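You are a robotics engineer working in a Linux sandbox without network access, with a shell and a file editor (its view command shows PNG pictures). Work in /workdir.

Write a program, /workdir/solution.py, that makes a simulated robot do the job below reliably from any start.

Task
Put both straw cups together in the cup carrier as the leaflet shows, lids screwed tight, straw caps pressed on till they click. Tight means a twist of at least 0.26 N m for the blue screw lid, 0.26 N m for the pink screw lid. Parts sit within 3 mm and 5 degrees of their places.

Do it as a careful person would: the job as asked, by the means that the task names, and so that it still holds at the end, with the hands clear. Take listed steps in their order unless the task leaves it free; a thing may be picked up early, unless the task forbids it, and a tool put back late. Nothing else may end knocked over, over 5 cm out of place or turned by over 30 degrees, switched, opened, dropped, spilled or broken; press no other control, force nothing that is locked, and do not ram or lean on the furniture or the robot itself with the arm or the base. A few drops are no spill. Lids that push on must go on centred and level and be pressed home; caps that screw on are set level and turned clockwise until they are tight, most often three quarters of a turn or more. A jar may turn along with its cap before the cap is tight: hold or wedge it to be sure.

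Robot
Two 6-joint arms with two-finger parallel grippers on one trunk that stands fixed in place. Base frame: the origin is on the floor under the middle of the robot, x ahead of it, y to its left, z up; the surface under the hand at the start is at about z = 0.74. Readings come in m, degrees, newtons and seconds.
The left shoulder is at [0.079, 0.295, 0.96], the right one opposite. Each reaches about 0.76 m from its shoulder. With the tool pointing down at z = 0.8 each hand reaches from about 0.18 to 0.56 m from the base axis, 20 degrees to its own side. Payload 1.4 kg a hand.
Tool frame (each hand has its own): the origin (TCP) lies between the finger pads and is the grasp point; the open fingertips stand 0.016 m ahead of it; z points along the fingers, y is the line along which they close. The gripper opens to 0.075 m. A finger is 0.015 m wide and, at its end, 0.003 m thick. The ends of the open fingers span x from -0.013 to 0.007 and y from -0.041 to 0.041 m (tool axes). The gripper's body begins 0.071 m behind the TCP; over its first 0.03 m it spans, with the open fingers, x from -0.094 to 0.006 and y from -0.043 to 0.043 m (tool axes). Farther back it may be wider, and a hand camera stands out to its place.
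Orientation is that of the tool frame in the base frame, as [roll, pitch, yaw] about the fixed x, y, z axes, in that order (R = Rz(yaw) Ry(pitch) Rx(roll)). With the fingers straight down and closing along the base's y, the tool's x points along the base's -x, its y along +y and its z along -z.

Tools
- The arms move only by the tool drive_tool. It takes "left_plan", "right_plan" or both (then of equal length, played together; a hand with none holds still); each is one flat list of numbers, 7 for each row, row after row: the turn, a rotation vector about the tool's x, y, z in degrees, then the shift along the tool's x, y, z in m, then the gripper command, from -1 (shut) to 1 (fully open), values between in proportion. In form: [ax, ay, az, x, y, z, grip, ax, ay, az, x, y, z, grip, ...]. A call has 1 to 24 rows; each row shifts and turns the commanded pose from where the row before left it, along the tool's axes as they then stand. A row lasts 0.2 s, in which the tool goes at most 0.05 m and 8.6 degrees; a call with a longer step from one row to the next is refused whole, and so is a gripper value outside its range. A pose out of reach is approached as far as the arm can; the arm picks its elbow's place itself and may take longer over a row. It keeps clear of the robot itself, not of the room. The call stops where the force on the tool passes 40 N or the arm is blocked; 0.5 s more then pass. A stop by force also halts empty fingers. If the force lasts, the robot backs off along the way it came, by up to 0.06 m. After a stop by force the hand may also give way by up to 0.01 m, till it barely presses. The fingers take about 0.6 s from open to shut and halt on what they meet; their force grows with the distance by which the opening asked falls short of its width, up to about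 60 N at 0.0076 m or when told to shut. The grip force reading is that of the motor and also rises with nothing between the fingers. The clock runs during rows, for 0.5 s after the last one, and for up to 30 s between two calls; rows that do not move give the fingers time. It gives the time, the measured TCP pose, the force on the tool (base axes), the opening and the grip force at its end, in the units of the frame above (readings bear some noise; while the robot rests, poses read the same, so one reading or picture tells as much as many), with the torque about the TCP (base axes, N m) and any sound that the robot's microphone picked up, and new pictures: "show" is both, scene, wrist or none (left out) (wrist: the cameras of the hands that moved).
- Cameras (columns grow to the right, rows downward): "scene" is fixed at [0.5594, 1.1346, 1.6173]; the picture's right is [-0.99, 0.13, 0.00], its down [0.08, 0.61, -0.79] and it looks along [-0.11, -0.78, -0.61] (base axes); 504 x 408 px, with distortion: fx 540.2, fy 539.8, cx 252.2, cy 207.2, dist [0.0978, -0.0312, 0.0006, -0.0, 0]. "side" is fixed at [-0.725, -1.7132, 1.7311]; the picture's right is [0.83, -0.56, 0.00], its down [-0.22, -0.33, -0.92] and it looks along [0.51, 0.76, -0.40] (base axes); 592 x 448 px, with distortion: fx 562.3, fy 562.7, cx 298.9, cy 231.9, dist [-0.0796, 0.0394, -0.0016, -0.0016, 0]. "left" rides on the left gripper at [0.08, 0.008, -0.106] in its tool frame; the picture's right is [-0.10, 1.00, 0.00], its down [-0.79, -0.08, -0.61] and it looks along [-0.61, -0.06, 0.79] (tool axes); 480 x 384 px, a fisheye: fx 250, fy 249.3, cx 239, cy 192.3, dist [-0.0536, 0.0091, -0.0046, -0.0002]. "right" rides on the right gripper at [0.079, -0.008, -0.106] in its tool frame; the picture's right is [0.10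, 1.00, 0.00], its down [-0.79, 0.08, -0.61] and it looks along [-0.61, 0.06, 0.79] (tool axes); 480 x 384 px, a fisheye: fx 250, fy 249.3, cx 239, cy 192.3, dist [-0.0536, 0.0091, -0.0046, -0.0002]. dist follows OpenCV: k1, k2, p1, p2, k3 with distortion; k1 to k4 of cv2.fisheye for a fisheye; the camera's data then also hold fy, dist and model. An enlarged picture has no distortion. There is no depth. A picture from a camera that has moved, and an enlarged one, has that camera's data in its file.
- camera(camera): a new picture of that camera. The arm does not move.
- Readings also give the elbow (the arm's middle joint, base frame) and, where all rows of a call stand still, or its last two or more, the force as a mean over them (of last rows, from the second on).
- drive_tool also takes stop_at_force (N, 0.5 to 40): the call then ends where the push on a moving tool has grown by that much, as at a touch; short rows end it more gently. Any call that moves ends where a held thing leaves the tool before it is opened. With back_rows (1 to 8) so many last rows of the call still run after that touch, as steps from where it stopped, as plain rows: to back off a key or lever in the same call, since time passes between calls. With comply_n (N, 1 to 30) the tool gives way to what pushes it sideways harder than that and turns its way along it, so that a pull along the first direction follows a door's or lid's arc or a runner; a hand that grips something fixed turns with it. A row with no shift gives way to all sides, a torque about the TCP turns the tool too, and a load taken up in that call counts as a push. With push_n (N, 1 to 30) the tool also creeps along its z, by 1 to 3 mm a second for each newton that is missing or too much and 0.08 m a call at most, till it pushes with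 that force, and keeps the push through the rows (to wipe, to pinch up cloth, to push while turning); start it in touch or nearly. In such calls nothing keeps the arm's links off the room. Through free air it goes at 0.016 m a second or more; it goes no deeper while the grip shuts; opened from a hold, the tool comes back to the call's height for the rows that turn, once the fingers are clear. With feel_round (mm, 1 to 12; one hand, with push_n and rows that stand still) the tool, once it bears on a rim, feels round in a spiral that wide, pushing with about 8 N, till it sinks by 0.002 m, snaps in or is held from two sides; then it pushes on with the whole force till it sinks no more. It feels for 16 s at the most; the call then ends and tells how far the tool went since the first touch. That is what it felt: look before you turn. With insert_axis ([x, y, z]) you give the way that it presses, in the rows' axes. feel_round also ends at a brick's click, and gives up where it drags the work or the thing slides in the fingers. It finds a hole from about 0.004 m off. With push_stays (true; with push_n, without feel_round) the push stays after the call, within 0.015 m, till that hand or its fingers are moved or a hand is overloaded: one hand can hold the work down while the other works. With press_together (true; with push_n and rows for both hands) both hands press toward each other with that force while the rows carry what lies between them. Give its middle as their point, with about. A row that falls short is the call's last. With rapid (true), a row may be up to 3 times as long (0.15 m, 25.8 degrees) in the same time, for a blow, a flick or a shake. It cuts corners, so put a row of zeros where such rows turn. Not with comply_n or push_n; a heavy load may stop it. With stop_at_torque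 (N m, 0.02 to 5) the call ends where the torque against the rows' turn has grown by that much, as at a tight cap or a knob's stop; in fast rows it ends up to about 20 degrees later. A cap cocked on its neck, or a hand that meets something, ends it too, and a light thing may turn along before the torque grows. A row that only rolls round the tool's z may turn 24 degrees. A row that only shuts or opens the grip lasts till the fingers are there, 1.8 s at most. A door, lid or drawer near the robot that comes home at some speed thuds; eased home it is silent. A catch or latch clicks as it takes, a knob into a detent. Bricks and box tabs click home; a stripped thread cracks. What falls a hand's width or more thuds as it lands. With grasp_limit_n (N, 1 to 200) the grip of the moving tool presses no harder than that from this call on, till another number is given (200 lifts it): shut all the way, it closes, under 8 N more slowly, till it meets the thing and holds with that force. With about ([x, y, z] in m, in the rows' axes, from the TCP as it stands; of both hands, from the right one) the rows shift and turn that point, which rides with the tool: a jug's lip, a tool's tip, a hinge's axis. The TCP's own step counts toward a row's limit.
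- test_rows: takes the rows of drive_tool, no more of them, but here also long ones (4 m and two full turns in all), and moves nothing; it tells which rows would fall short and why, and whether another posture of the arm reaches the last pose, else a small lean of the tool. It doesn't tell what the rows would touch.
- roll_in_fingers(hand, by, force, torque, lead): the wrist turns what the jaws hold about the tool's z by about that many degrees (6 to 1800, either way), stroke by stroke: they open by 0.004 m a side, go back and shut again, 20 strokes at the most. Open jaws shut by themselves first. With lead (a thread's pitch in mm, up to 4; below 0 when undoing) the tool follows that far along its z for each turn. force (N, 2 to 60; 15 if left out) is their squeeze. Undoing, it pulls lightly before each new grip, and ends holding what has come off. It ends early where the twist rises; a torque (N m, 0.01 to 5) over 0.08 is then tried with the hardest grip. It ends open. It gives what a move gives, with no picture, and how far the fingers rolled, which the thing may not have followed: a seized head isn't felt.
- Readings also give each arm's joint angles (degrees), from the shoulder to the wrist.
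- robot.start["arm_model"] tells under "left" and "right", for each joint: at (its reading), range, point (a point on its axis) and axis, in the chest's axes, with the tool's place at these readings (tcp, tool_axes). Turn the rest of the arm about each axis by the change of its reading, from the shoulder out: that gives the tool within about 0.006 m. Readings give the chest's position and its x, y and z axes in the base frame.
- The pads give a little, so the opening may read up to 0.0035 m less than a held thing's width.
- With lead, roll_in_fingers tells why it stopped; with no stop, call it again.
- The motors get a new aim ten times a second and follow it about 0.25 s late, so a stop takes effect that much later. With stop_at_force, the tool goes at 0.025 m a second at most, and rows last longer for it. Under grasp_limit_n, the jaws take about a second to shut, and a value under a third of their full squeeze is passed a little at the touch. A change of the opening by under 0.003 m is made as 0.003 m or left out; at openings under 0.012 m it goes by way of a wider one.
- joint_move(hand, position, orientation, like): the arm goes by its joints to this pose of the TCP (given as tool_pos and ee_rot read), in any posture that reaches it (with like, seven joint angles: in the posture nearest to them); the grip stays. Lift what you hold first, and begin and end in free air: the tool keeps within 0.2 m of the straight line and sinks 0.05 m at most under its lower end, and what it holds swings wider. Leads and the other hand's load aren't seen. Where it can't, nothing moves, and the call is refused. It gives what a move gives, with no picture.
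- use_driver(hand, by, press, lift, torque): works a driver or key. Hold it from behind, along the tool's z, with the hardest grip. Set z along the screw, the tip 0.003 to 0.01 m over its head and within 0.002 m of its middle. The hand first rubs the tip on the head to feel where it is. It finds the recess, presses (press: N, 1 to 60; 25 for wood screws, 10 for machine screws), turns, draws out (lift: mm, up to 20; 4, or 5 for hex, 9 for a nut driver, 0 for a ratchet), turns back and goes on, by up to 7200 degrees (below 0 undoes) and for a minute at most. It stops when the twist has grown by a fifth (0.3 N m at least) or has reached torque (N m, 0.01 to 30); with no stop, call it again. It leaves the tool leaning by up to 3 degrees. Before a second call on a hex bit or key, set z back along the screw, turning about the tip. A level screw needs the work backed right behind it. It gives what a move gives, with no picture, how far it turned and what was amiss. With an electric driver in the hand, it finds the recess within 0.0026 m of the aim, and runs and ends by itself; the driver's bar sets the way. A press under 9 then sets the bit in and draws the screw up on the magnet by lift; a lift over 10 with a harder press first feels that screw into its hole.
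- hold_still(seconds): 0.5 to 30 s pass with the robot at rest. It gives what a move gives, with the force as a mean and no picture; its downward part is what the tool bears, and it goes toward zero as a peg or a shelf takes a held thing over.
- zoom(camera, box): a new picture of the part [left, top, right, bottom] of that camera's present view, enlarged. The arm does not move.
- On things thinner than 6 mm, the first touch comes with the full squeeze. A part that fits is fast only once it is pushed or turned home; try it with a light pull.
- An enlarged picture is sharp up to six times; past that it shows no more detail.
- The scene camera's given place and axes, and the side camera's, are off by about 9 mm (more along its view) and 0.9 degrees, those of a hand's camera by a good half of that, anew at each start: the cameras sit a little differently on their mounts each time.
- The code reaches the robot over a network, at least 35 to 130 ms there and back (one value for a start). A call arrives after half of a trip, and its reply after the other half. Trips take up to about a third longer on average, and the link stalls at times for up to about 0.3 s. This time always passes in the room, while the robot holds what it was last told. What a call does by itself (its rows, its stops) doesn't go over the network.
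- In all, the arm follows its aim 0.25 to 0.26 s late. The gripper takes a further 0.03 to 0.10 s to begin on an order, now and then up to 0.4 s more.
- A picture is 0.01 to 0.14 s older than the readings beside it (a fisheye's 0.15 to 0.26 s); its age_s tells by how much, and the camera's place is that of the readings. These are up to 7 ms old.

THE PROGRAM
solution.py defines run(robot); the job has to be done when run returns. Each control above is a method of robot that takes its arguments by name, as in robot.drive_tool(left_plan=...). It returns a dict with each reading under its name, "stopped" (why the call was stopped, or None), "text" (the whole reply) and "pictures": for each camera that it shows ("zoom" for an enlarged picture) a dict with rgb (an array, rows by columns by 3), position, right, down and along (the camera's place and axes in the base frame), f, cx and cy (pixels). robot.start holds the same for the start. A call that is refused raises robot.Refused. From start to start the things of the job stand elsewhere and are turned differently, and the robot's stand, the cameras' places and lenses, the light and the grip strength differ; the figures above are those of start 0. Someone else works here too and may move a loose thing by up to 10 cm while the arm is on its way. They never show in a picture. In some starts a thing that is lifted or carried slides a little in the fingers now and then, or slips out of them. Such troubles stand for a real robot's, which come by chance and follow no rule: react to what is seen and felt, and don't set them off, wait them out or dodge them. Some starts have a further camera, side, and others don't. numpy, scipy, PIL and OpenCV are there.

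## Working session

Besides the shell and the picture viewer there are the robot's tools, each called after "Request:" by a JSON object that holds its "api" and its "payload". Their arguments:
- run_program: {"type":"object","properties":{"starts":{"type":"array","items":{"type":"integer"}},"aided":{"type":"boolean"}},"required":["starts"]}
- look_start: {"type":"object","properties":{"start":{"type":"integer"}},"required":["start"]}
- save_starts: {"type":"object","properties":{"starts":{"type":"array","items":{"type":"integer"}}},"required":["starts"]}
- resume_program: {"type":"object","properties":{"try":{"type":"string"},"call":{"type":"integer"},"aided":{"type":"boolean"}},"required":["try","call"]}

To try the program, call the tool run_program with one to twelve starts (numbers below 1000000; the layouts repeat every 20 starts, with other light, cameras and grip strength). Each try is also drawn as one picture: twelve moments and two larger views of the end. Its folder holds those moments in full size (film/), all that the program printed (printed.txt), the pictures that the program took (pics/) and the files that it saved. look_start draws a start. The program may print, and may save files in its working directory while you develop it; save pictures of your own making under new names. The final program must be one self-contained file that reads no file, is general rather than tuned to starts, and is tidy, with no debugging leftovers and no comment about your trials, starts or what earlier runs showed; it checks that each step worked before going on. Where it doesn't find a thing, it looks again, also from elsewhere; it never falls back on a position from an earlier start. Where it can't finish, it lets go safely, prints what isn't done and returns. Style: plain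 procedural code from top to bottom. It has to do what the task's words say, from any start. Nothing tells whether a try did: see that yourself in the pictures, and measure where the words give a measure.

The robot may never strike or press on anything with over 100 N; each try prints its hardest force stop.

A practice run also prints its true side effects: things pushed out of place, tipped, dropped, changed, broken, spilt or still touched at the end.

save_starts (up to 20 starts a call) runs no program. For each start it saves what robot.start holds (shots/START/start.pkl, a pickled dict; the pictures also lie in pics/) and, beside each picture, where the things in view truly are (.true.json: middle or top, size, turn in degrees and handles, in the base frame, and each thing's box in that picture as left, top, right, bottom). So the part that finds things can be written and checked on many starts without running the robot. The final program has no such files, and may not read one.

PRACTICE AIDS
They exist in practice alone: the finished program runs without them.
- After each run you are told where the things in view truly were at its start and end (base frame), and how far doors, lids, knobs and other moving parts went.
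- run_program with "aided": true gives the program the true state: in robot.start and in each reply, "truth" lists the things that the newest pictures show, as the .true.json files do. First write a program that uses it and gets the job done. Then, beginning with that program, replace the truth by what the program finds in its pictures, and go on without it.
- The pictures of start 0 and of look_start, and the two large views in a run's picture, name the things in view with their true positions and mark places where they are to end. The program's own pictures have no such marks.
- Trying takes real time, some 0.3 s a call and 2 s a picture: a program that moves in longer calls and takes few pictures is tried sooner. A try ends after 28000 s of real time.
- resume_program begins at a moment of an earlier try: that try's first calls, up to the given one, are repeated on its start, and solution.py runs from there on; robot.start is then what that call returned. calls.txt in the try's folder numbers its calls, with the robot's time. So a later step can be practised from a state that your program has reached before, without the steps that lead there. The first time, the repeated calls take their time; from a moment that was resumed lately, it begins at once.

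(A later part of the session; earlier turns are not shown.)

View /workdir/v/s.jpg

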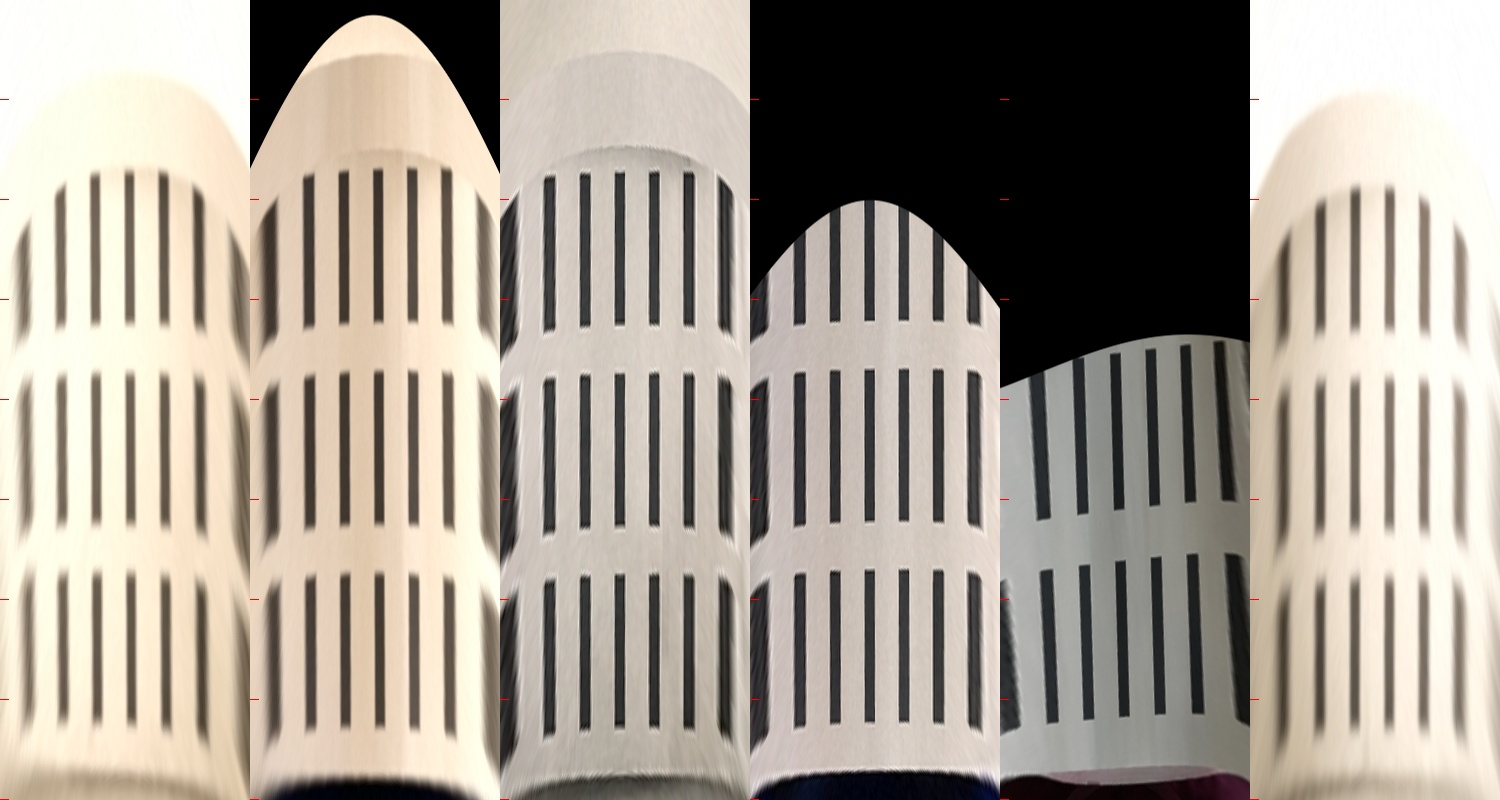

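```bash
cd /workdir; wc -l src/*.py; cat src/a_base.py src/b_vision.py
```

```text
   223 src/a_base.py
   436 src/b_vision.py
   298 src/c_motion.py
   225 src/d_look.py
   266 src/e_find.py
   219 src/f_plan.py
   422 src/g_skills.py
   114 src/h_job.py
  2203 total
"""Put two straw cups together in their carrier.

The hand cameras find the parts by fitting their known outlines. The same fit tells where
each hand truly is, so the arms' errors are learnt on the way. Lengths are in metres (shape
tables in millimetres), angles in degrees unless a rotation vector holds them.
"""
from collections import namedtuple
from contextlib import suppress
from itertools import combinations, product

import cv2
import numpy as np
from scipy.linalg import block_diag
from scipy.spatial.distance import cdist
from scipy.spatial.transform import Rotation

TABLE = 0.74
UP = np.array([0.0, 0.0, 1.0])
HANDS = ("left", "right")
COLOURS = ("blue", "pink")

things = {}
arms = {}
errors = {}
heard = []


class Trouble(Exception):
    """A step did not work out."""


# ---------------------------------------------------------------- geometry

def rot(vector):
    return cv2.Rodrigues(np.asarray(vector, float))[0]


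def rotvec(R):
    return Rotation.from_matrix(R).as_rotvec()


def about(axis, degrees):
    return rot(np.radians(degrees) * np.eye(3)["xyz".index(axis)])


def unit(v):
    return v / (np.linalg.norm(v, axis=-1, keepdims=True) + 1e-12)


def skew(v):
    return np.array([[0, -v[2], v[1]], [v[2], 0, -v[0]], [-v[1], v[0], 0]])


def angle(a, b):
    return np.degrees(np.arccos(np.clip(unit(a) @ unit(b), -1, 1)))


def swing(a, b):
    """The shortest turn that takes direction a to direction b."""
    return rot(unit(np.cross(a, b)) * np.radians(angle(a, b)))


def compose(a, b):
    return a[0] + a[1] @ b[0], a[1] @ b[1]


def inverse(a):
    return -a[1].T @ a[0], a[1].T


def shifted(pose, by):
    return pose[0] + by, pose[1]


def point_on(pose, height):
    return pose[0] + height * pose[1][:, 2]


def twisted(pose, twist):
    return pose[0] + twist[3:], rot(twist[:3]) @ pose[1]


def twist_between(a, b):
    return np.r_[rotvec(b[1] @ a[1].T), b[0] - a[0]]


# ---------------------------------------------------------------- the arms' kinematics

SIDE = {"left": 1, "right": -1}
FINGERS_DOWN = np.diag([-1.0, 1.0, -1.0])
WRIST_TO_TCP = np.array([-0.044, 0.0, -0.1663])
STRAIGHT_ELBOW = 13.76
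JOINT_LOW = np.array([-140.0, -88, 18, -88, -88, -118])
JOINT_HIGH = np.array([140.0, 118, 175, 88, 88, 118])


def arm_base(hand):
    return np.array([0.06, 0.3 * SIDE[hand], 0.96])


def chain(hand, q):
    """A point on each joint's axis, the axes, and the tool's pose."""
    base = arm_base(hand)
    R1 = about("z", q[0])
    shoulder = base + 0.02 * R1[:, 0]
    elbow = shoulder + 0.264 * (R1 @ about("y", q[1]))[:, 2]
    forearm_end = elbow + R1 @ about("y", q[1] + q[2] - 90) @ [0.245, 0, 0.06]
    R4 = R1 @ about("y", q[1] + q[2] + q[3] - 180)
    wrist = forearm_end - 0.074 * R4[:, 2]
    R6 = R4 @ about("x", q[4]) @ about("z", q[5])
    points = np.array([base, shoulder, elbow, forearm_end, wrist, wrist])
    axes = np.array([UP, R1[:, 1], R1[:, 1], R1[:, 1], R4[:, 0], R6[:, 2]])
    return points, axes, (wrist + R6 @ WRIST_TO_TCP, R6 @ FINGERS_DOWN)


def tool_at(hand, q):
    return chain(hand, q)[2]


def jacobian(hand, q):
    points, axes, (tcp, _) = chain(hand, q)
    return np.vstack([axes.T, np.cross(axes, tcp - points).T])


def joints_for(hand, pose):
    """The joint angles for a tool pose; out of reach, the arm points there with a straight elbow."""
    G = pose[1] @ FINGERS_DOWN
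    w = pose[0] - G @ WRIST_TO_TCP - arm_base(hand)
    turn = np.degrees(np.arctan2(w[1], w[0]))
    M = about("z", -turn) @ G
    pitch = np.arctan2(M[0, 2], M[2, 2])
    lean, roll = -np.arcsin(np.clip(M[1, 2], -1, 1)), np.arctan2(M[1, 0], M[1, 1])
    out, up = np.hypot(w[0], w[1]) - 0.02 + 0.074 * np.sin(pitch), w[2] + 0.074 * np.cos(pitch)
    span, upper, fore = np.hypot(out, up), 0.264, np.hypot(0.245, 0.06)
    bend = np.arccos(np.clip((span ** 2 - upper ** 2 - fore ** 2) / (2 * upper * fore), -1, 1))
    lift = np.arctan2(out, up) - np.arctan2(fore * np.sin(bend), upper + fore * np.cos(bend))
    lift, bend, pitch, lean, roll = np.degrees([lift, bend, pitch, lean, roll])
    elbow = bend + STRAIGHT_ELBOW
    return np.array([turn, lift, elbow, pitch - lift - elbow + 180, lean, roll])


def joint_room(q):
    """Degrees to the nearest joint limit; a nearly straight elbow counts as one."""
    return min((q - JOINT_LOW).min(), (JOINT_HIGH - q).min(), (q[2] - 30) / 2)


# ---------------------------------------------------------------- where the hands truly are
# The true pose differs from the read one by a twist. That twist is a Gaussian process over
# the postures: offsets and slow drifts of the joints, their play, and errors of the mounts.

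JOINT_OFFSET = np.radians([1.0, 1.0, 1.2, 2.0, 2.0, 3.0])
JOINT_DRIFT = np.radians([0.3, 0.4, 0.4, 0.5, 0.5, 0.5])
JOINT_PLAY = np.radians([0.15, 0.12, 0.12, 0.2, 0.2, 0.25])
MOUNT_ERROR = np.r_[np.radians([0.7, 0.7, 0.7]), 0.003, 0.003, 0.003]
TOOL_ERROR = np.r_[np.radians([0.7, 0.7, 0.7]), 0.001, 0.001, 0.001]
LOOSE_ERROR = np.r_[np.radians([0.3, 0.3, 0.3]), 0.001, 0.001, 0.001]
MAP_ERROR = np.r_[0, 0, np.radians(3), 0.02, 0.02, 0.005]


def posture(hand, q):
    """What the error process needs to know about a posture."""
    tcp, R = tool_at(hand, q)

    def lever(point):
        return np.block([[np.eye(3), np.zeros((3, 3))], [-skew(tcp - point), np.eye(3)]])

    J = jacobian(hand, q)
    fixed = np.hstack([J * JOINT_OFFSET, lever(arm_base(hand)) * MOUNT_ERROR,
                       np.kron(np.eye(2), R) * TOOL_ERROR])
    return dict(hand=hand, q=q, J=J, fixed=fixed, map=lever([0.45, 0, TABLE]) * MAP_ERROR,
                travel=arms[hand]["travel"] + abs(q - arms[hand]["q"]))


def covariance(rows, columns):
    def stack(postures, key):
        return np.array([p[key] for p in postures])

    def outer(key, weight=None):
        a, b = stack(rows, key), stack(columns, key)
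        if weight is None:
            return np.einsum("aik,bjk->aibj", a, b)
        return np.einsum("aik,abk,bjk->aibj", a, weight, b)

    apart = stack(rows, "q")[:, None] - stack(columns, "q")
    near = np.exp(-0.5 * ((apart / 45) ** 2).sum(2))
    moved = abs(stack(rows, "travel")[:, None] - stack(columns, "travel"))
    joints = near[..., None] * JOINT_DRIFT ** 2 + np.exp(-moved / 6) * JOINT_PLAY ** 2
    own = outer("fixed") + outer("J", joints) + np.einsum("ab,ij->aibj", near, np.diag(LOOSE_ERROR ** 2))
    same = stack(rows, "hand")[:, None] == stack(columns, "hand")
    return (own * same[:, None, :, None] + outer("map")).reshape(6 * len(rows), -1)


def learn(fixes):
    """Take in fixes: postures with the information on their twist, and that times the twist (evidence)."""
    own = [[fix for fix in errors.get("fixes", []) + fixes if fix["hand"] == hand] for hand in HANDS]
    fixes = [fix for series in own for fix in series[:6] + series[6:][-34:]]
    known = block_diag(*[fix["information"] for fix in fixes])
    gain = np.linalg.inv(np.eye(len(known)) + known @ covariance(fixes, fixes))
    errors.update(fixes=fixes, weights=gain @ np.concatenate([fix["evidence"] for fix in fixes]), certainty=gain @ known)


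def errors_at(postures):
    """The expected twists from the read poses to the true ones, and their covariance."""
    prior = covariance(postures, postures)
    if not errors:
        return np.zeros((len(postures), 6)), prior
    link = covariance(postures, errors["fixes"])
    return (link @ errors["weights"]).reshape(-1, 6), prior - link @ errors["certainty"] @ link.T


def true_pose(hand, q=None):
    q = arms[hand]["q"] if q is None else q
    return twisted(tool_at(hand, q), errors_at([posture(hand, q)])[0][0])


def true_joints(hand, pose):
    """The joint readings at which the tool truly has this pose."""
    q = joints_for(hand, pose)
    for _ in range(2):
        q = joints_for(hand, twisted(pose, -errors_at([posture(hand, q)])[0][0]))
    return q


# ---------------------------------------------------------------- shapes (mm)
# Round parts: the outer profile as (radius, height), from the bottom up, and the radius of the dark
# bore in the top (of a cap, in the bottom).

PROFILE = {
    "bumper": [(28.3, 0), (29.55, 1.9), (29.55, 32)],
    "cup": [(24, 0), (26, 2), (26, 82), (23.9, 82), (23.9, 94)],
    "basket": [(16.5, 0), (19, 2.5), (19, 69.6), (23.5, 69.6), (23.5, 79)],
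    "lid": [(29, 0), (29, 22.4), (27.3, 24.8), (9.6, 24.8), (9, 30)],
    "straw": [(3.95, 0), (3.95, 111.5), (6.75, 111.5), (6.75, 114.5), (3.95, 114.5), (3.95, 129), (3.3, 130)],
    "cap": [(9, 0), (9, 19), (5.1, 24)],
}
BORE = {"bumper": 26.6, "cup": 20.45, "basket": 17, "lid": 6.2, "straw": 2.65, "cap": 4.2}
STRIPES = (47.9, 52.4, 56.9, 61.4, 65.9, 70.4)
SLOTS = (5, 63)
CARRIER = (100, 49, 16.6)
POCKET = (52, 3, 30.5)
LABEL = (24, -44.7, -31.4)
STAND = (60, 30, 40)
LEAFLET = (210, 300, 30)
LEAFLET_DISC = (64, 137.5, 52, 21)
EXTENT = {"bumper": 0.034, "cup": 0.054, "basket": 0.046, "lid": 0.033, "straw": 0.066, "cap": 0.016,
          "carrier": 0.113, "stand": 0.075, "leaflet": 0.37}
CHANNEL = {"blue": 0, "pink": 1, "white": 2, "wood": 3}

# A finger, as (x, y beyond half the opening, z) in the tool frame.
FINGER_EDGE = [(7.3, 7.3, -14.4), (7.6, 1.85, 13.6), (5.8, 0.2, 15.4), (-5.5, 0.0, 14.6), (-33.1, 0.9, -17.3)]
FINGER_BASE = [(4, 4, -56), (7, 25, -45), (7, 31, -66), (6, 7, -70), (-60, 5, -62), (-60, 31, -66)]
CAMERA_AT = np.array([0.0795, 0.0078, -0.1055])
FAINT_GRAIN = 0.0004
SWELL = 0.00015

edge_cache = {}


def ring(radius, height, middle=(0, 0)):
    """Points on a level circle, and the radial directions there."""
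    turn = np.linspace(0, 2 * np.pi, int(max(28, 2.2 * radius)), endpoint=False)
    radial = np.c_[np.cos(turn), np.sin(turn), 0 * turn]
    return radius * radial + [*middle, height], radial


def samples(points, along, inward, channel, face, other=None, grain=1):
    """Edge samples. With two faces they count where the outline runs, else where the face shows.

    Fine edges have a grain (m): they count only in a close fit, and where a pixel is smaller than that.
    """
    columns = [points, along, inward, face, face if other is None else other]
    flags = [channel, other is not None, grain]
    return np.hstack([np.broadcast_to(c, points.shape) for c in columns] + [np.tile(flags, (len(points), 1))])


def rectangle(x0, x1, y0, y1, height, channel, spacing, sign=1):
    corners = np.array([(x0, y0, height), (x1, y0, height), (x1, y1, height), (x0, y1, height)], float)
    sides = []
    for a, b in zip(corners, np.roll(corners, -1, 0)):
        count = int(max(3, np.linalg.norm(b - a) / spacing))
        points = a + np.outer((np.arange(count) + 0.5) / count, b - a)
        sides.append(samples(points, unit(b - a), sign * np.cross(UP, unit(b - a)), channel, UP))
    return sides


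def fixed_edges(kind, colour):
    """The edges of a thing that stay in place whichever way it is seen."""
    channel, light, edges = CHANNEL[colour], CHANNEL["white"], []
    if kind == "carrier":
        x, y, top = CARRIER
        edges += rectangle(-x, x, -y, y, top, light, 5)
        for name, middle in zip(COLOURS, (-POCKET[0], POCKET[0])):
            points, radial = ring(POCKET[2], top, (middle, POCKET[1]))
            edges.append(samples(points, np.cross(UP, radial), radial, light, UP, grain=0.002))
            edges += rectangle(middle - LABEL[0], middle + LABEL[0], *LABEL[1:], top, CHANNEL[name], 3)
    elif kind == "stand":
        x, y, top = STAND
        for height, face in ((top, UP), (0, -UP)):
            for side in rectangle(-x, x, -y, y, height, channel, 4):
                edges.append(samples(side[:, :3], side[:, 3:6], side[:, 6:9] - face, channel, face, -side[:, 6:9]))
        for corner in np.array([(x, y, 0), (-x, y, 0), (x, -y, 0), (-x, -y, 0)]):
            points = corner + np.outer(np.linspace(3, top - 3, 8), UP)
            edges.append(samples(points, UP, -np.sign(corner), channel, *np.diag(np.sign(corner))[:2]))
    elif kind == "leaflet":
        for name, middle in zip(COLOURS, LEAFLET_DISC):
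            points, radial = ring(LEAFLET_DISC[3], 0, (middle, LEAFLET_DISC[2]))
            edges.append(samples(points, np.cross(UP, radial), -radial, CHANNEL[name], UP))
            edges += rectangle(middle - 17, middle + 17, 18.5, 27.5, 0, CHANNEL[name], 4)
        edges += rectangle(30, 171.5, 15.5, 84.5, 0, light, 5, sign=-1)
    else:
        corners = np.array([(0, 0)] + PROFILE[kind] + [(0, PROFILE[kind][-1][1])], float)
        runs = unit(np.diff(corners, axis=0))
        for (radius, height), before, after in zip(corners[1:-1], runs[:-1], runs[1:]):
            if before[0] * after[1] - before[1] * after[0] > 0:
                points, radial = ring(radius, height)
                a, b = (run[1] * radial - run[0] * UP for run in (before, after))
                edges.append(samples(points, np.cross(UP, radial), -a - b, channel, a, b))
        points, radial = ring(BORE[kind], corners[-1, 1] * (kind != "cap"))
        edges.append(samples(points, np.cross(UP, radial), radial, light, -UP if kind == "cap" else UP,
                             grain=FAINT_GRAIN if kind == "straw" else 1))
        for i, height in enumerate(STRIPES if kind == "cup" else ()):
            points, radial = ring(PROFILE["cup"][1][0], height)
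            edges.append(samples(points, np.cross(UP, radial), UP if i % 2 else -UP, channel, radial, grain=0.0005))
    return np.vstack(edges)


def edges_of(thing, eye):
    """A thing's edges as seen from a point: places, directions, inward vectors, channels, outline flags, grains."""
    kind, (p, R) = thing["kind"], thing["pose"]
    key = kind, thing["colour"]
    if key not in edge_cache:
        edge_cache[key] = fixed_edges(*key)
    edges, eye = edge_cache[key], 1000 * R.T @ (eye - p)
    view = unit(eye - edges[:, :3])
    a, b = (view * edges[:, 9:12]).sum(1), (view * edges[:, 12:15]).sum(1)
    edges = [edges[np.where(edges[:, 16] > 0, a * b < 0, a > 0.2)]]
    profile = PROFILE.get(kind, [])
    for (radius, low), (radius_above, high) in zip(profile, profile[1:]):
        if radius == radius_above and np.hypot(*eye[:2]) > 1.3 * radius:
            count = int(max(3, min(high - low, 60) / 2.5))
            heights = low + (high - low) * (np.arange(count) + 0.5) / count
            if kind == "basket" and thing.get("held"):
                heights = heights[(heights < SLOTS[0]) | (heights > SLOTS[1])]
            for sign in (-1, 1):
                turn = np.arctan2(eye[1], eye[0]) + sign * np.arccos(radius / np.hypot(*eye[:2]))
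                radial = np.array([np.cos(turn), np.sin(turn), 0])
                edges.append(samples(radius * radial + np.outer(heights, UP), UP, -radial,
                                     CHANNEL[thing["colour"]], radial, radial))
    edges = np.vstack(edges)
    return (p + edges[:, :3] @ (thing.get("squeeze", np.eye(3)) @ R).T / 1000, edges[:, 3:6] @ R.T,
< truncated lines 361-398 >
...rt[:, 2]) / ray[:, 2], (high - skin / 2 - start[:, 2]) / ray[:, 2]
                run = (ray[:, :2] ** 2).sum(1)
                closest = -(start[:, :2] * ray[:, :2]).sum(1) / run
                half = np.sqrt(np.maximum(closest ** 2 - ((start[:, :2] ** 2).sum(1) - (radius - skin) ** 2) / run, 0))
                enter = np.maximum(np.minimum(a, b), closest - half)
                leave = np.minimum(np.maximum(a, b), closest + half)
            covered[near] |= np.minimum(leave, 1) > np.maximum(enter, 0) + 1e-6
    return covered


def behind_spheres(points, eye, spheres):
    sights, toward = points - eye, spheres[:, :3] - eye
    nearest = np.clip(unit(sights) @ toward.T, 0, np.linalg.norm(sights, axis=1)[:, None])
    return ((toward ** 2).sum(1) - 2 * nearest * (unit(sights) @ toward.T) + nearest ** 2 < spheres[:, 3] ** 2).any(1)


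# ---------------------------------------------------------------- pictures

def nominal_mount(hand):
    s = SIDE[hand]
    return CAMERA_AT * [1, s, 1], about("z", 90 + 5.6 * s) @ about("x", -37.74)


def project(picture, points):
    """Pixels of points given in the camera's frame."""
    x, y, z = points.T
    if picture.get("model") == "fisheye":
        off = np.hypot(x, y) + 1e-12
        turn = np.minimum(np.arctan2(off, z), 1.6)
        scale = turn * np.polyval([*picture["dist"][::-1], 1], turn ** 2) / off
    else:
        scale = 1 / np.maximum(z, 1e-3)
    return np.c_[picture["f"] * x * scale + picture["cx"], picture.get("fy", picture["f"]) * y * scale + picture["cy"]]


def pixels(picture, camera, points):
    return project(picture, (np.atleast_2d(points) - camera[0]) @ camera[1])


def on_level(picture, camera, at, height):
    """Where the rays through pixels of a fisheye picture meet a level plane."""
    x, y = (at[:, 0] - picture["cx"]) / picture["f"], (at[:, 1] - picture["cy"]) / picture["fy"]
    turn = off = np.hypot(x, y) + 1e-9
    for _ in range(5):
        turn = off / np.polyval([*picture["dist"][::-1], 1], turn ** 2)
    rays = np.c_[np.sin(turn) * x / off, np.sin(turn) * y / off, np.cos(turn)] @ camera[1].T
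    return camera[0] + rays * (height - camera[0][2]) / np.minimum(rays[:, 2:], -1e-3)


def finger_points(outline, gap, side):
    return (np.array(outline) + [0, 500 * gap, 0]) * [1, side, 1] / 1000


def free_pixels(picture, mount, gap):
    """Where a picture shows neither the hand's own gripper nor the lens's dark corners."""
    height, width = picture["rgb"].shape[:2]
    free = np.full((height, width), 255, np.uint8)
    if picture.get("model") == "fisheye":
        v, u = np.mgrid[:height, :width]
        free[np.hypot(u - picture["cx"], v - picture["cy"]) > 236] = 0
    body = np.array([(x, y, z) for x in (0.008, -0.09) for y in (-0.05, 0, 0.05) for z in (-0.068, -0.13)])
    parts = [body]
    for side in (-1, 1):
        edge, base = finger_points(FINGER_EDGE, gap, side), finger_points(FINGER_BASE, gap, side)
        parts += [edge, np.vstack([edge[[0, 3, 4]], base])]
    for part in parts:
        part = (part[:, None] + np.linspace(0, 1, 5)[:, None, None, None] * (part - part[:, None])).reshape(-1, 3)
        hull = cv2.convexHull(np.clip(pixels(picture, mount, part), -8000, 8000).astype(np.int32))
        cv2.fillConvexPoly(free, hull, 0)
    margin = 2 * int(1.5 + picture["f"] / 200) + 1
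    return cv2.erode(free, np.ones((margin, margin), np.uint8), borderValue=0) > 0


def glare(rgb):
    """How near pixels are to being burnt out, from 0 to 1."""
    return np.clip((rgb.mean(-1) - 205) / 40, 0, 1)


def prepare(picture, hand, gap):
    """A picture with even colours and a mask of the pixels that show the room."""
    arm = arms[hand]
    image = cv2.GaussianBlur(picture["rgb"].astype(np.float32), (0, 0), 0.7 if picture["f"] < 400 else 1.1)
    return dict(picture, image=image * (1 + (arm["balance"] - 1) * (1 - glare(image))[..., None]),
                free=free_pixels(picture, arm["mount"], gap))


def tones(rgb):
    """How blue, how pink, how bright and how wood-coloured pixels are; a part's edge steps by about 1."""
    r, g, b = np.moveaxis(rgb, -1, 0)
    total, washed = r + g + b + 30, 1 + 1.7 * glare(rgb)
    return np.stack([np.clip((b - r) / total / 0.25, 0, 1),
                     np.clip((r - g + np.minimum(b - g, 0)) / total / 0.09 * washed, 0, np.clip(r / 25 - 1, 0, 1)),
                     np.log(r + g + 20) / 0.22,
                     np.clip(np.minimum(r - b, 2.2 * (g - b)) / total / 0.28, 0, 1.5)], -1)


def find_edges(picture, at, inward, channel, faint, reach):
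    """Along each line across an expected edge, the offset of the best step of the right kind.

    At a faint edge, which has its own colour behind it, any step in the shading will do.
    """
    offsets = np.arange(-np.ceil(reach) - 3, np.ceil(reach) + 3.1, 0.5)
    line = (at[:, None] + inward[:, None] * offsets[:, None]).astype(np.float32)
    rgb = cv2.remap(picture["image"], line[..., 0], line[..., 1], cv2.INTER_LINEAR, borderMode=cv2.BORDER_REPLICATE)
    free = cv2.remap(picture["free"].view(np.uint8), line[..., 0], line[..., 1], cv2.INTER_NEAREST)[:, 4:-4] > 0
    row = np.arange(len(at))
    tone = tones(rgb)[row, :, channel]
    change = rgb[:, 8:] - rgb[:, :-8]
    shading = np.linalg.norm(change, axis=2) / (np.linalg.norm(rgb[:, 4:-4], axis=2) + 40) / 0.07
    step = np.where(faint[:, None], np.minimum(shading, 0.8), np.clip(tone[:, 8:] - tone[:, :-8], 0, 1.5))
    slope = ((rgb[:, 5:-3] - rgb[:, 3:-5]) * unit(change)).sum(2)
    offsets, peak = offsets[4:-4], np.zeros(step.shape, bool)
    peak[:, 1:-1] = (slope[:, 1:-1] >= slope[:, :-2]) & (slope[:, 1:-1] > np.maximum(slope[:, 2:], 1.5))
    score = peak * free * (step > 0.3) * step * np.exp(-0.5 * (offsets / reach) ** 2)
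    best = np.clip(score.argmax(1), 1, len(offsets) - 2)
    before, top, after = (slope[row, best + k] for k in (-1, 0, 1))
    offset = offsets[best] + 0.25 * np.clip((before - after) / np.minimum(before - 2 * top + after, -1e-6), -1, 1)
    return offset, np.minimum(step[row, best], 1) * (score[row, best] > 0)


def measure(picture, camera, edges, reach):
    """Match edges in a picture: which are in view, their offsets and strengths, and d(offset)/d(point)."""
    points, along, inward, channel, faint = edges
    at = pixels(picture, camera, points)
    height, width = picture["free"].shape
    u, v = np.round(at).astype(int).T
    seen = picture["free"][np.clip(v, 0, height - 1), np.clip(u, 0, width - 1)]
    seen &= (points - camera[0]) @ camera[1][:, 2] > 0.02
    if not seen.any():
        return seen, np.zeros(0), np.zeros(0), np.zeros((0, 3))
    at = at[seen]
    slopes = np.stack([pixels(picture, camera, points[seen] + d) - at for d in 1e-5 * np.eye(3)], 2) / 1e-5
    tangent = unit(np.einsum("nij,nj->ni", slopes, along[seen]))
    normal = np.c_[tangent[:, 1], -tangent[:, 0]]
    normal *= np.where(np.einsum("ni,nij,nj->n", normal, slopes, inward[seen]) < 0, -1, 1)[:, None]
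    offset, strength = find_edges(picture, at, normal, channel[seen], faint[seen], reach)
    return seen, offset, strength, np.einsum("ni,nij->nj", normal, slopes)


def narrowing(widest):
    return [reach for reach in (22, 16, 12, 9, 7, 5, 4, 3, 2.5) if reach <= widest] + [2, 2]


def match(view, items, blockers, reach):
    """All matches of the items' edges in a view: points, owners, offsets, strengths and slopes."""
    camera = compose(view["tool"], view["mount"])
    parts = [edges_of(item, camera[0]) for item in items]
    owner = np.concatenate([np.full(len(part[0]), i) for i, part in enumerate(parts)])
    points, along, inward, channel, outline, grain = (np.concatenate(column) for column in zip(*parts))
    among, faint, found = [*items, *blockers], np.zeros(len(points), bool), []
    clear = ~hidden(points, camera[0], among) & ~behind_spheres(points, camera[0], view["other"])
    for colour in {item["colour"] for item in items}:
        own = np.flatnonzero(clear & outline & (channel == CHANNEL[colour]))
        beyond = camera[0] + 3 * (points[own] - 0.0005 * unit(inward[own]) - camera[0])
        faint[own] = hidden(beyond, camera[0], [thing for thing in among if thing["colour"] == colour])
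    if reach > 3:
        clear &= (grain == 1) & ~(faint & np.array([bool(item.get("tied")) for item in items])[owner])
    grain = np.where(faint, FAINT_GRAIN, grain) / np.linalg.norm(points - camera[0], axis=1)
    for picture in view["pictures"]:
        zoom = max(1, picture["f"] / 250) ** (0.9 if reach > 3 else 0.6)
        use = np.flatnonzero(clear & (grain * picture["f"] > 1))
        seen, offset, strength, slope = measure(picture, camera, [a[use] for a in (points, along, inward, channel, faint)], reach * zoom)
        found.append((points[use[seen]], owner[use[seen]], offset / zoom, strength, slope / zoom))
    return [np.concatenate(column) for column in zip(*found)]


def pivot_of(item):
    return point_on(item["pose"], item.get("pivot", 0))


def leverage(points, slope, pivot):
    """How the offsets at some points change with a twist about a pivot."""
    return np.c_[np.cross(points - pivot, slope), slope]


def prior_of(doubt, items):
    """The information on the tools' twists, the items' twists and how much thicker each item looks than it is."""
    blocks = [doubt] + [item["doubt"] for item in items] + [SWELL ** 2 * np.eye(len(items))]
    prior = block_diag(*[np.linalg.inv(block + 1e-12 * np.eye(len(block))) for block in blocks])
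    own, index = np.eye(len(prior)), {item.get("name"): len(doubt) + 6 * i for i, item in enumerate(items)}
    for item, base in product(items, items):
        if item.get("tied") and item["on"] == base["name"]:
            a, b = index[item["name"]], index[base["name"]]
            own[a:a + 2, b:b + 2] = -np.eye(2)
            own[a + 3:a + 6, b:b + 6] = np.c_[skew(pivot_of(item) - pivot_of(base)), -np.eye(3)]
    return own.T @ prior @ own


def fit(views, doubt, items, widest, blockers=()):
    """Fit the views' tool poses and the items' poses to the pictures, in place.

    doubt is the covariance of the tools about their "expected" poses. Each item is a thing with a covariance of its
    own under "doubt"; a "held" one moves with the first tool, a "tied" one with what it is on. The items get "shown"
    (edge samples in each view) and "fitting" (those of them that fit). Returns the covariance after the fit.
    """
    first, last = 6 * len(views), 6 * len(views) + 6 * len(items)
    prior = prior_of(doubt, items)
    riding = np.array([bool(item.get("held")) for item in items])
    total = np.r_[np.ravel([twist_between(view["expected"], view["tool"]) for view in views]), np.zeros(7 * len(items))]
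    for reach in narrowing(widest):
        pivots, rows = np.array([pivot_of(item) for item in items]), []
        for v, view in enumerate(views):
            points, owner, offset, strength, slope = match(view, items, blockers, reach)
            J, each, scale = np.zeros((len(points), len(prior))), np.arange(len(points)), np.linalg.norm(slope, axis=1)
            J[:, :6] = leverage(points, slope, views[0]["tool"][0]) * riding[owner, None]
            J[:, 6 * v:6 * v + 6] -= leverage(points, slope, view["tool"][0])
            J[each[:, None], first + 6 * owner[:, None] + np.arange(6)] = leverage(points, slope, pivots[owner])
            J[each, last + owner] = -scale
            noise = (0.2 + 0.04 * reach) ** 2 + (0.0001 * scale) ** 2
            crowd = np.maximum(1, np.bincount(owner, minlength=len(items))[owner] / 30)
            rows.append((J, offset, strength / noise / crowd, owner * len(views) + v))
        J, offset, weight, group = (np.concatenate(column) for column in zip(*rows))
        step = np.zeros(len(prior))
        for width in (1, 0.6, 0.4, 0.3, 0.3):
            robust = weight / (1 + ((offset - J @ step) / (width * reach)) ** 2) ** 2
            information = J.T @ (J * robust[:, None]) + prior
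            step = np.linalg.solve(information, J.T @ (robust * offset) - prior @ total)
        total[:last] += step[:last]
        before = views[0]["tool"]
        for view, twist in zip(views, step[:first].reshape(-1, 6)):
            view["tool"] = twisted(view["tool"], twist)
        for item, pivot, twist, rides in zip(items, pivots, step[first:last].reshape(-1, 6), riding):
            turn = rot(twist[:3])
            item["pose"] = pivot + twist[3:] + turn @ (item["pose"][0] - pivot), turn @ item["pose"][1]
            if rides:
                item["pose"] = compose(views[0]["tool"], compose(inverse(before), item["pose"]))
    fitting = (weight > 0) & (abs(offset - J @ step) < 1)
    for key, which in (("shown", group), ("fitting", group[fitting])):
        for item, counts in zip(items, np.bincount(which, minlength=len(items) * len(views)).reshape(len(items), -1)):
            item[key] = counts
    return np.linalg.inv(information)[:last, :last]


def support(item):
    return item["fitting"].sum() / max(1, item["shown"].sum())


def finger_edges(gap):
    rows = []
    for side in (-1, 1):
        corners = finger_points(FINGER_EDGE, gap, side)
        inside = corners[[0, 1, 3, 4]].mean(0)
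        for a, b, count in zip(corners, corners[1:], (24, 6, 10, 24)):
            points = a + np.outer((np.arange(count) + 0.5) / count, b - a)
            rows.append(np.c_[points, np.tile(unit(b - a), (count, 1)), points - inside])
    rows = np.vstack(rows)
    return rows[:, :3], rows[:, 3:6], rows[:, 6:], np.full(len(rows), CHANNEL["white"]), np.zeros(len(rows), bool)


def calibrate_camera(hand, pictures, gap):
    """Find the camera's colour cast, and its true place on the hand from the open fingers."""
    mount = nominal_mount(hand)
    free = free_pixels(pictures[0], mount, gap)
    free[170:] = False
    grey = np.median(np.concatenate([picture["rgb"][free] for picture in pictures]), axis=0)
    arms[hand]["balance"] = (grey.mean() / grey).astype(np.float32)
    brightest = np.max([picture["rgb"] for picture in pictures], axis=0).astype(np.float32)
    image = cv2.GaussianBlur(np.minimum(brightest, 0.8 * grey.mean()), (0, 0), 0.7)
    picture = dict(pictures[0], image=image, free=np.ones(free.shape, bool))
    edges, total = finger_edges(gap), np.zeros(6)
    prior = np.diag(np.r_[np.radians([0.35] * 3), [0.004] * 3] ** -2.0)
    for reach in narrowing(16):
        seen, offset, strength, slope = measure(picture, mount, edges, reach)
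        J, step = -leverage(edges[0][seen], slope, mount[0]), np.zeros(6)
        for width in (1, 0.6, 0.4, 0.3):
            weight = strength / (1 + ((offset - J @ step) / (width * reach)) ** 2) / (0.25 * reach) ** 2
            step = np.linalg.solve(J.T @ (J * weight[:, None]) + prior, J.T @ (weight * offset) - prior @ total)
        mount, total = twisted(mount, step), total + step
    arms[hand]["mount"] = mount
    return np.mean((strength > 0) & (abs(offset) < 1))
```

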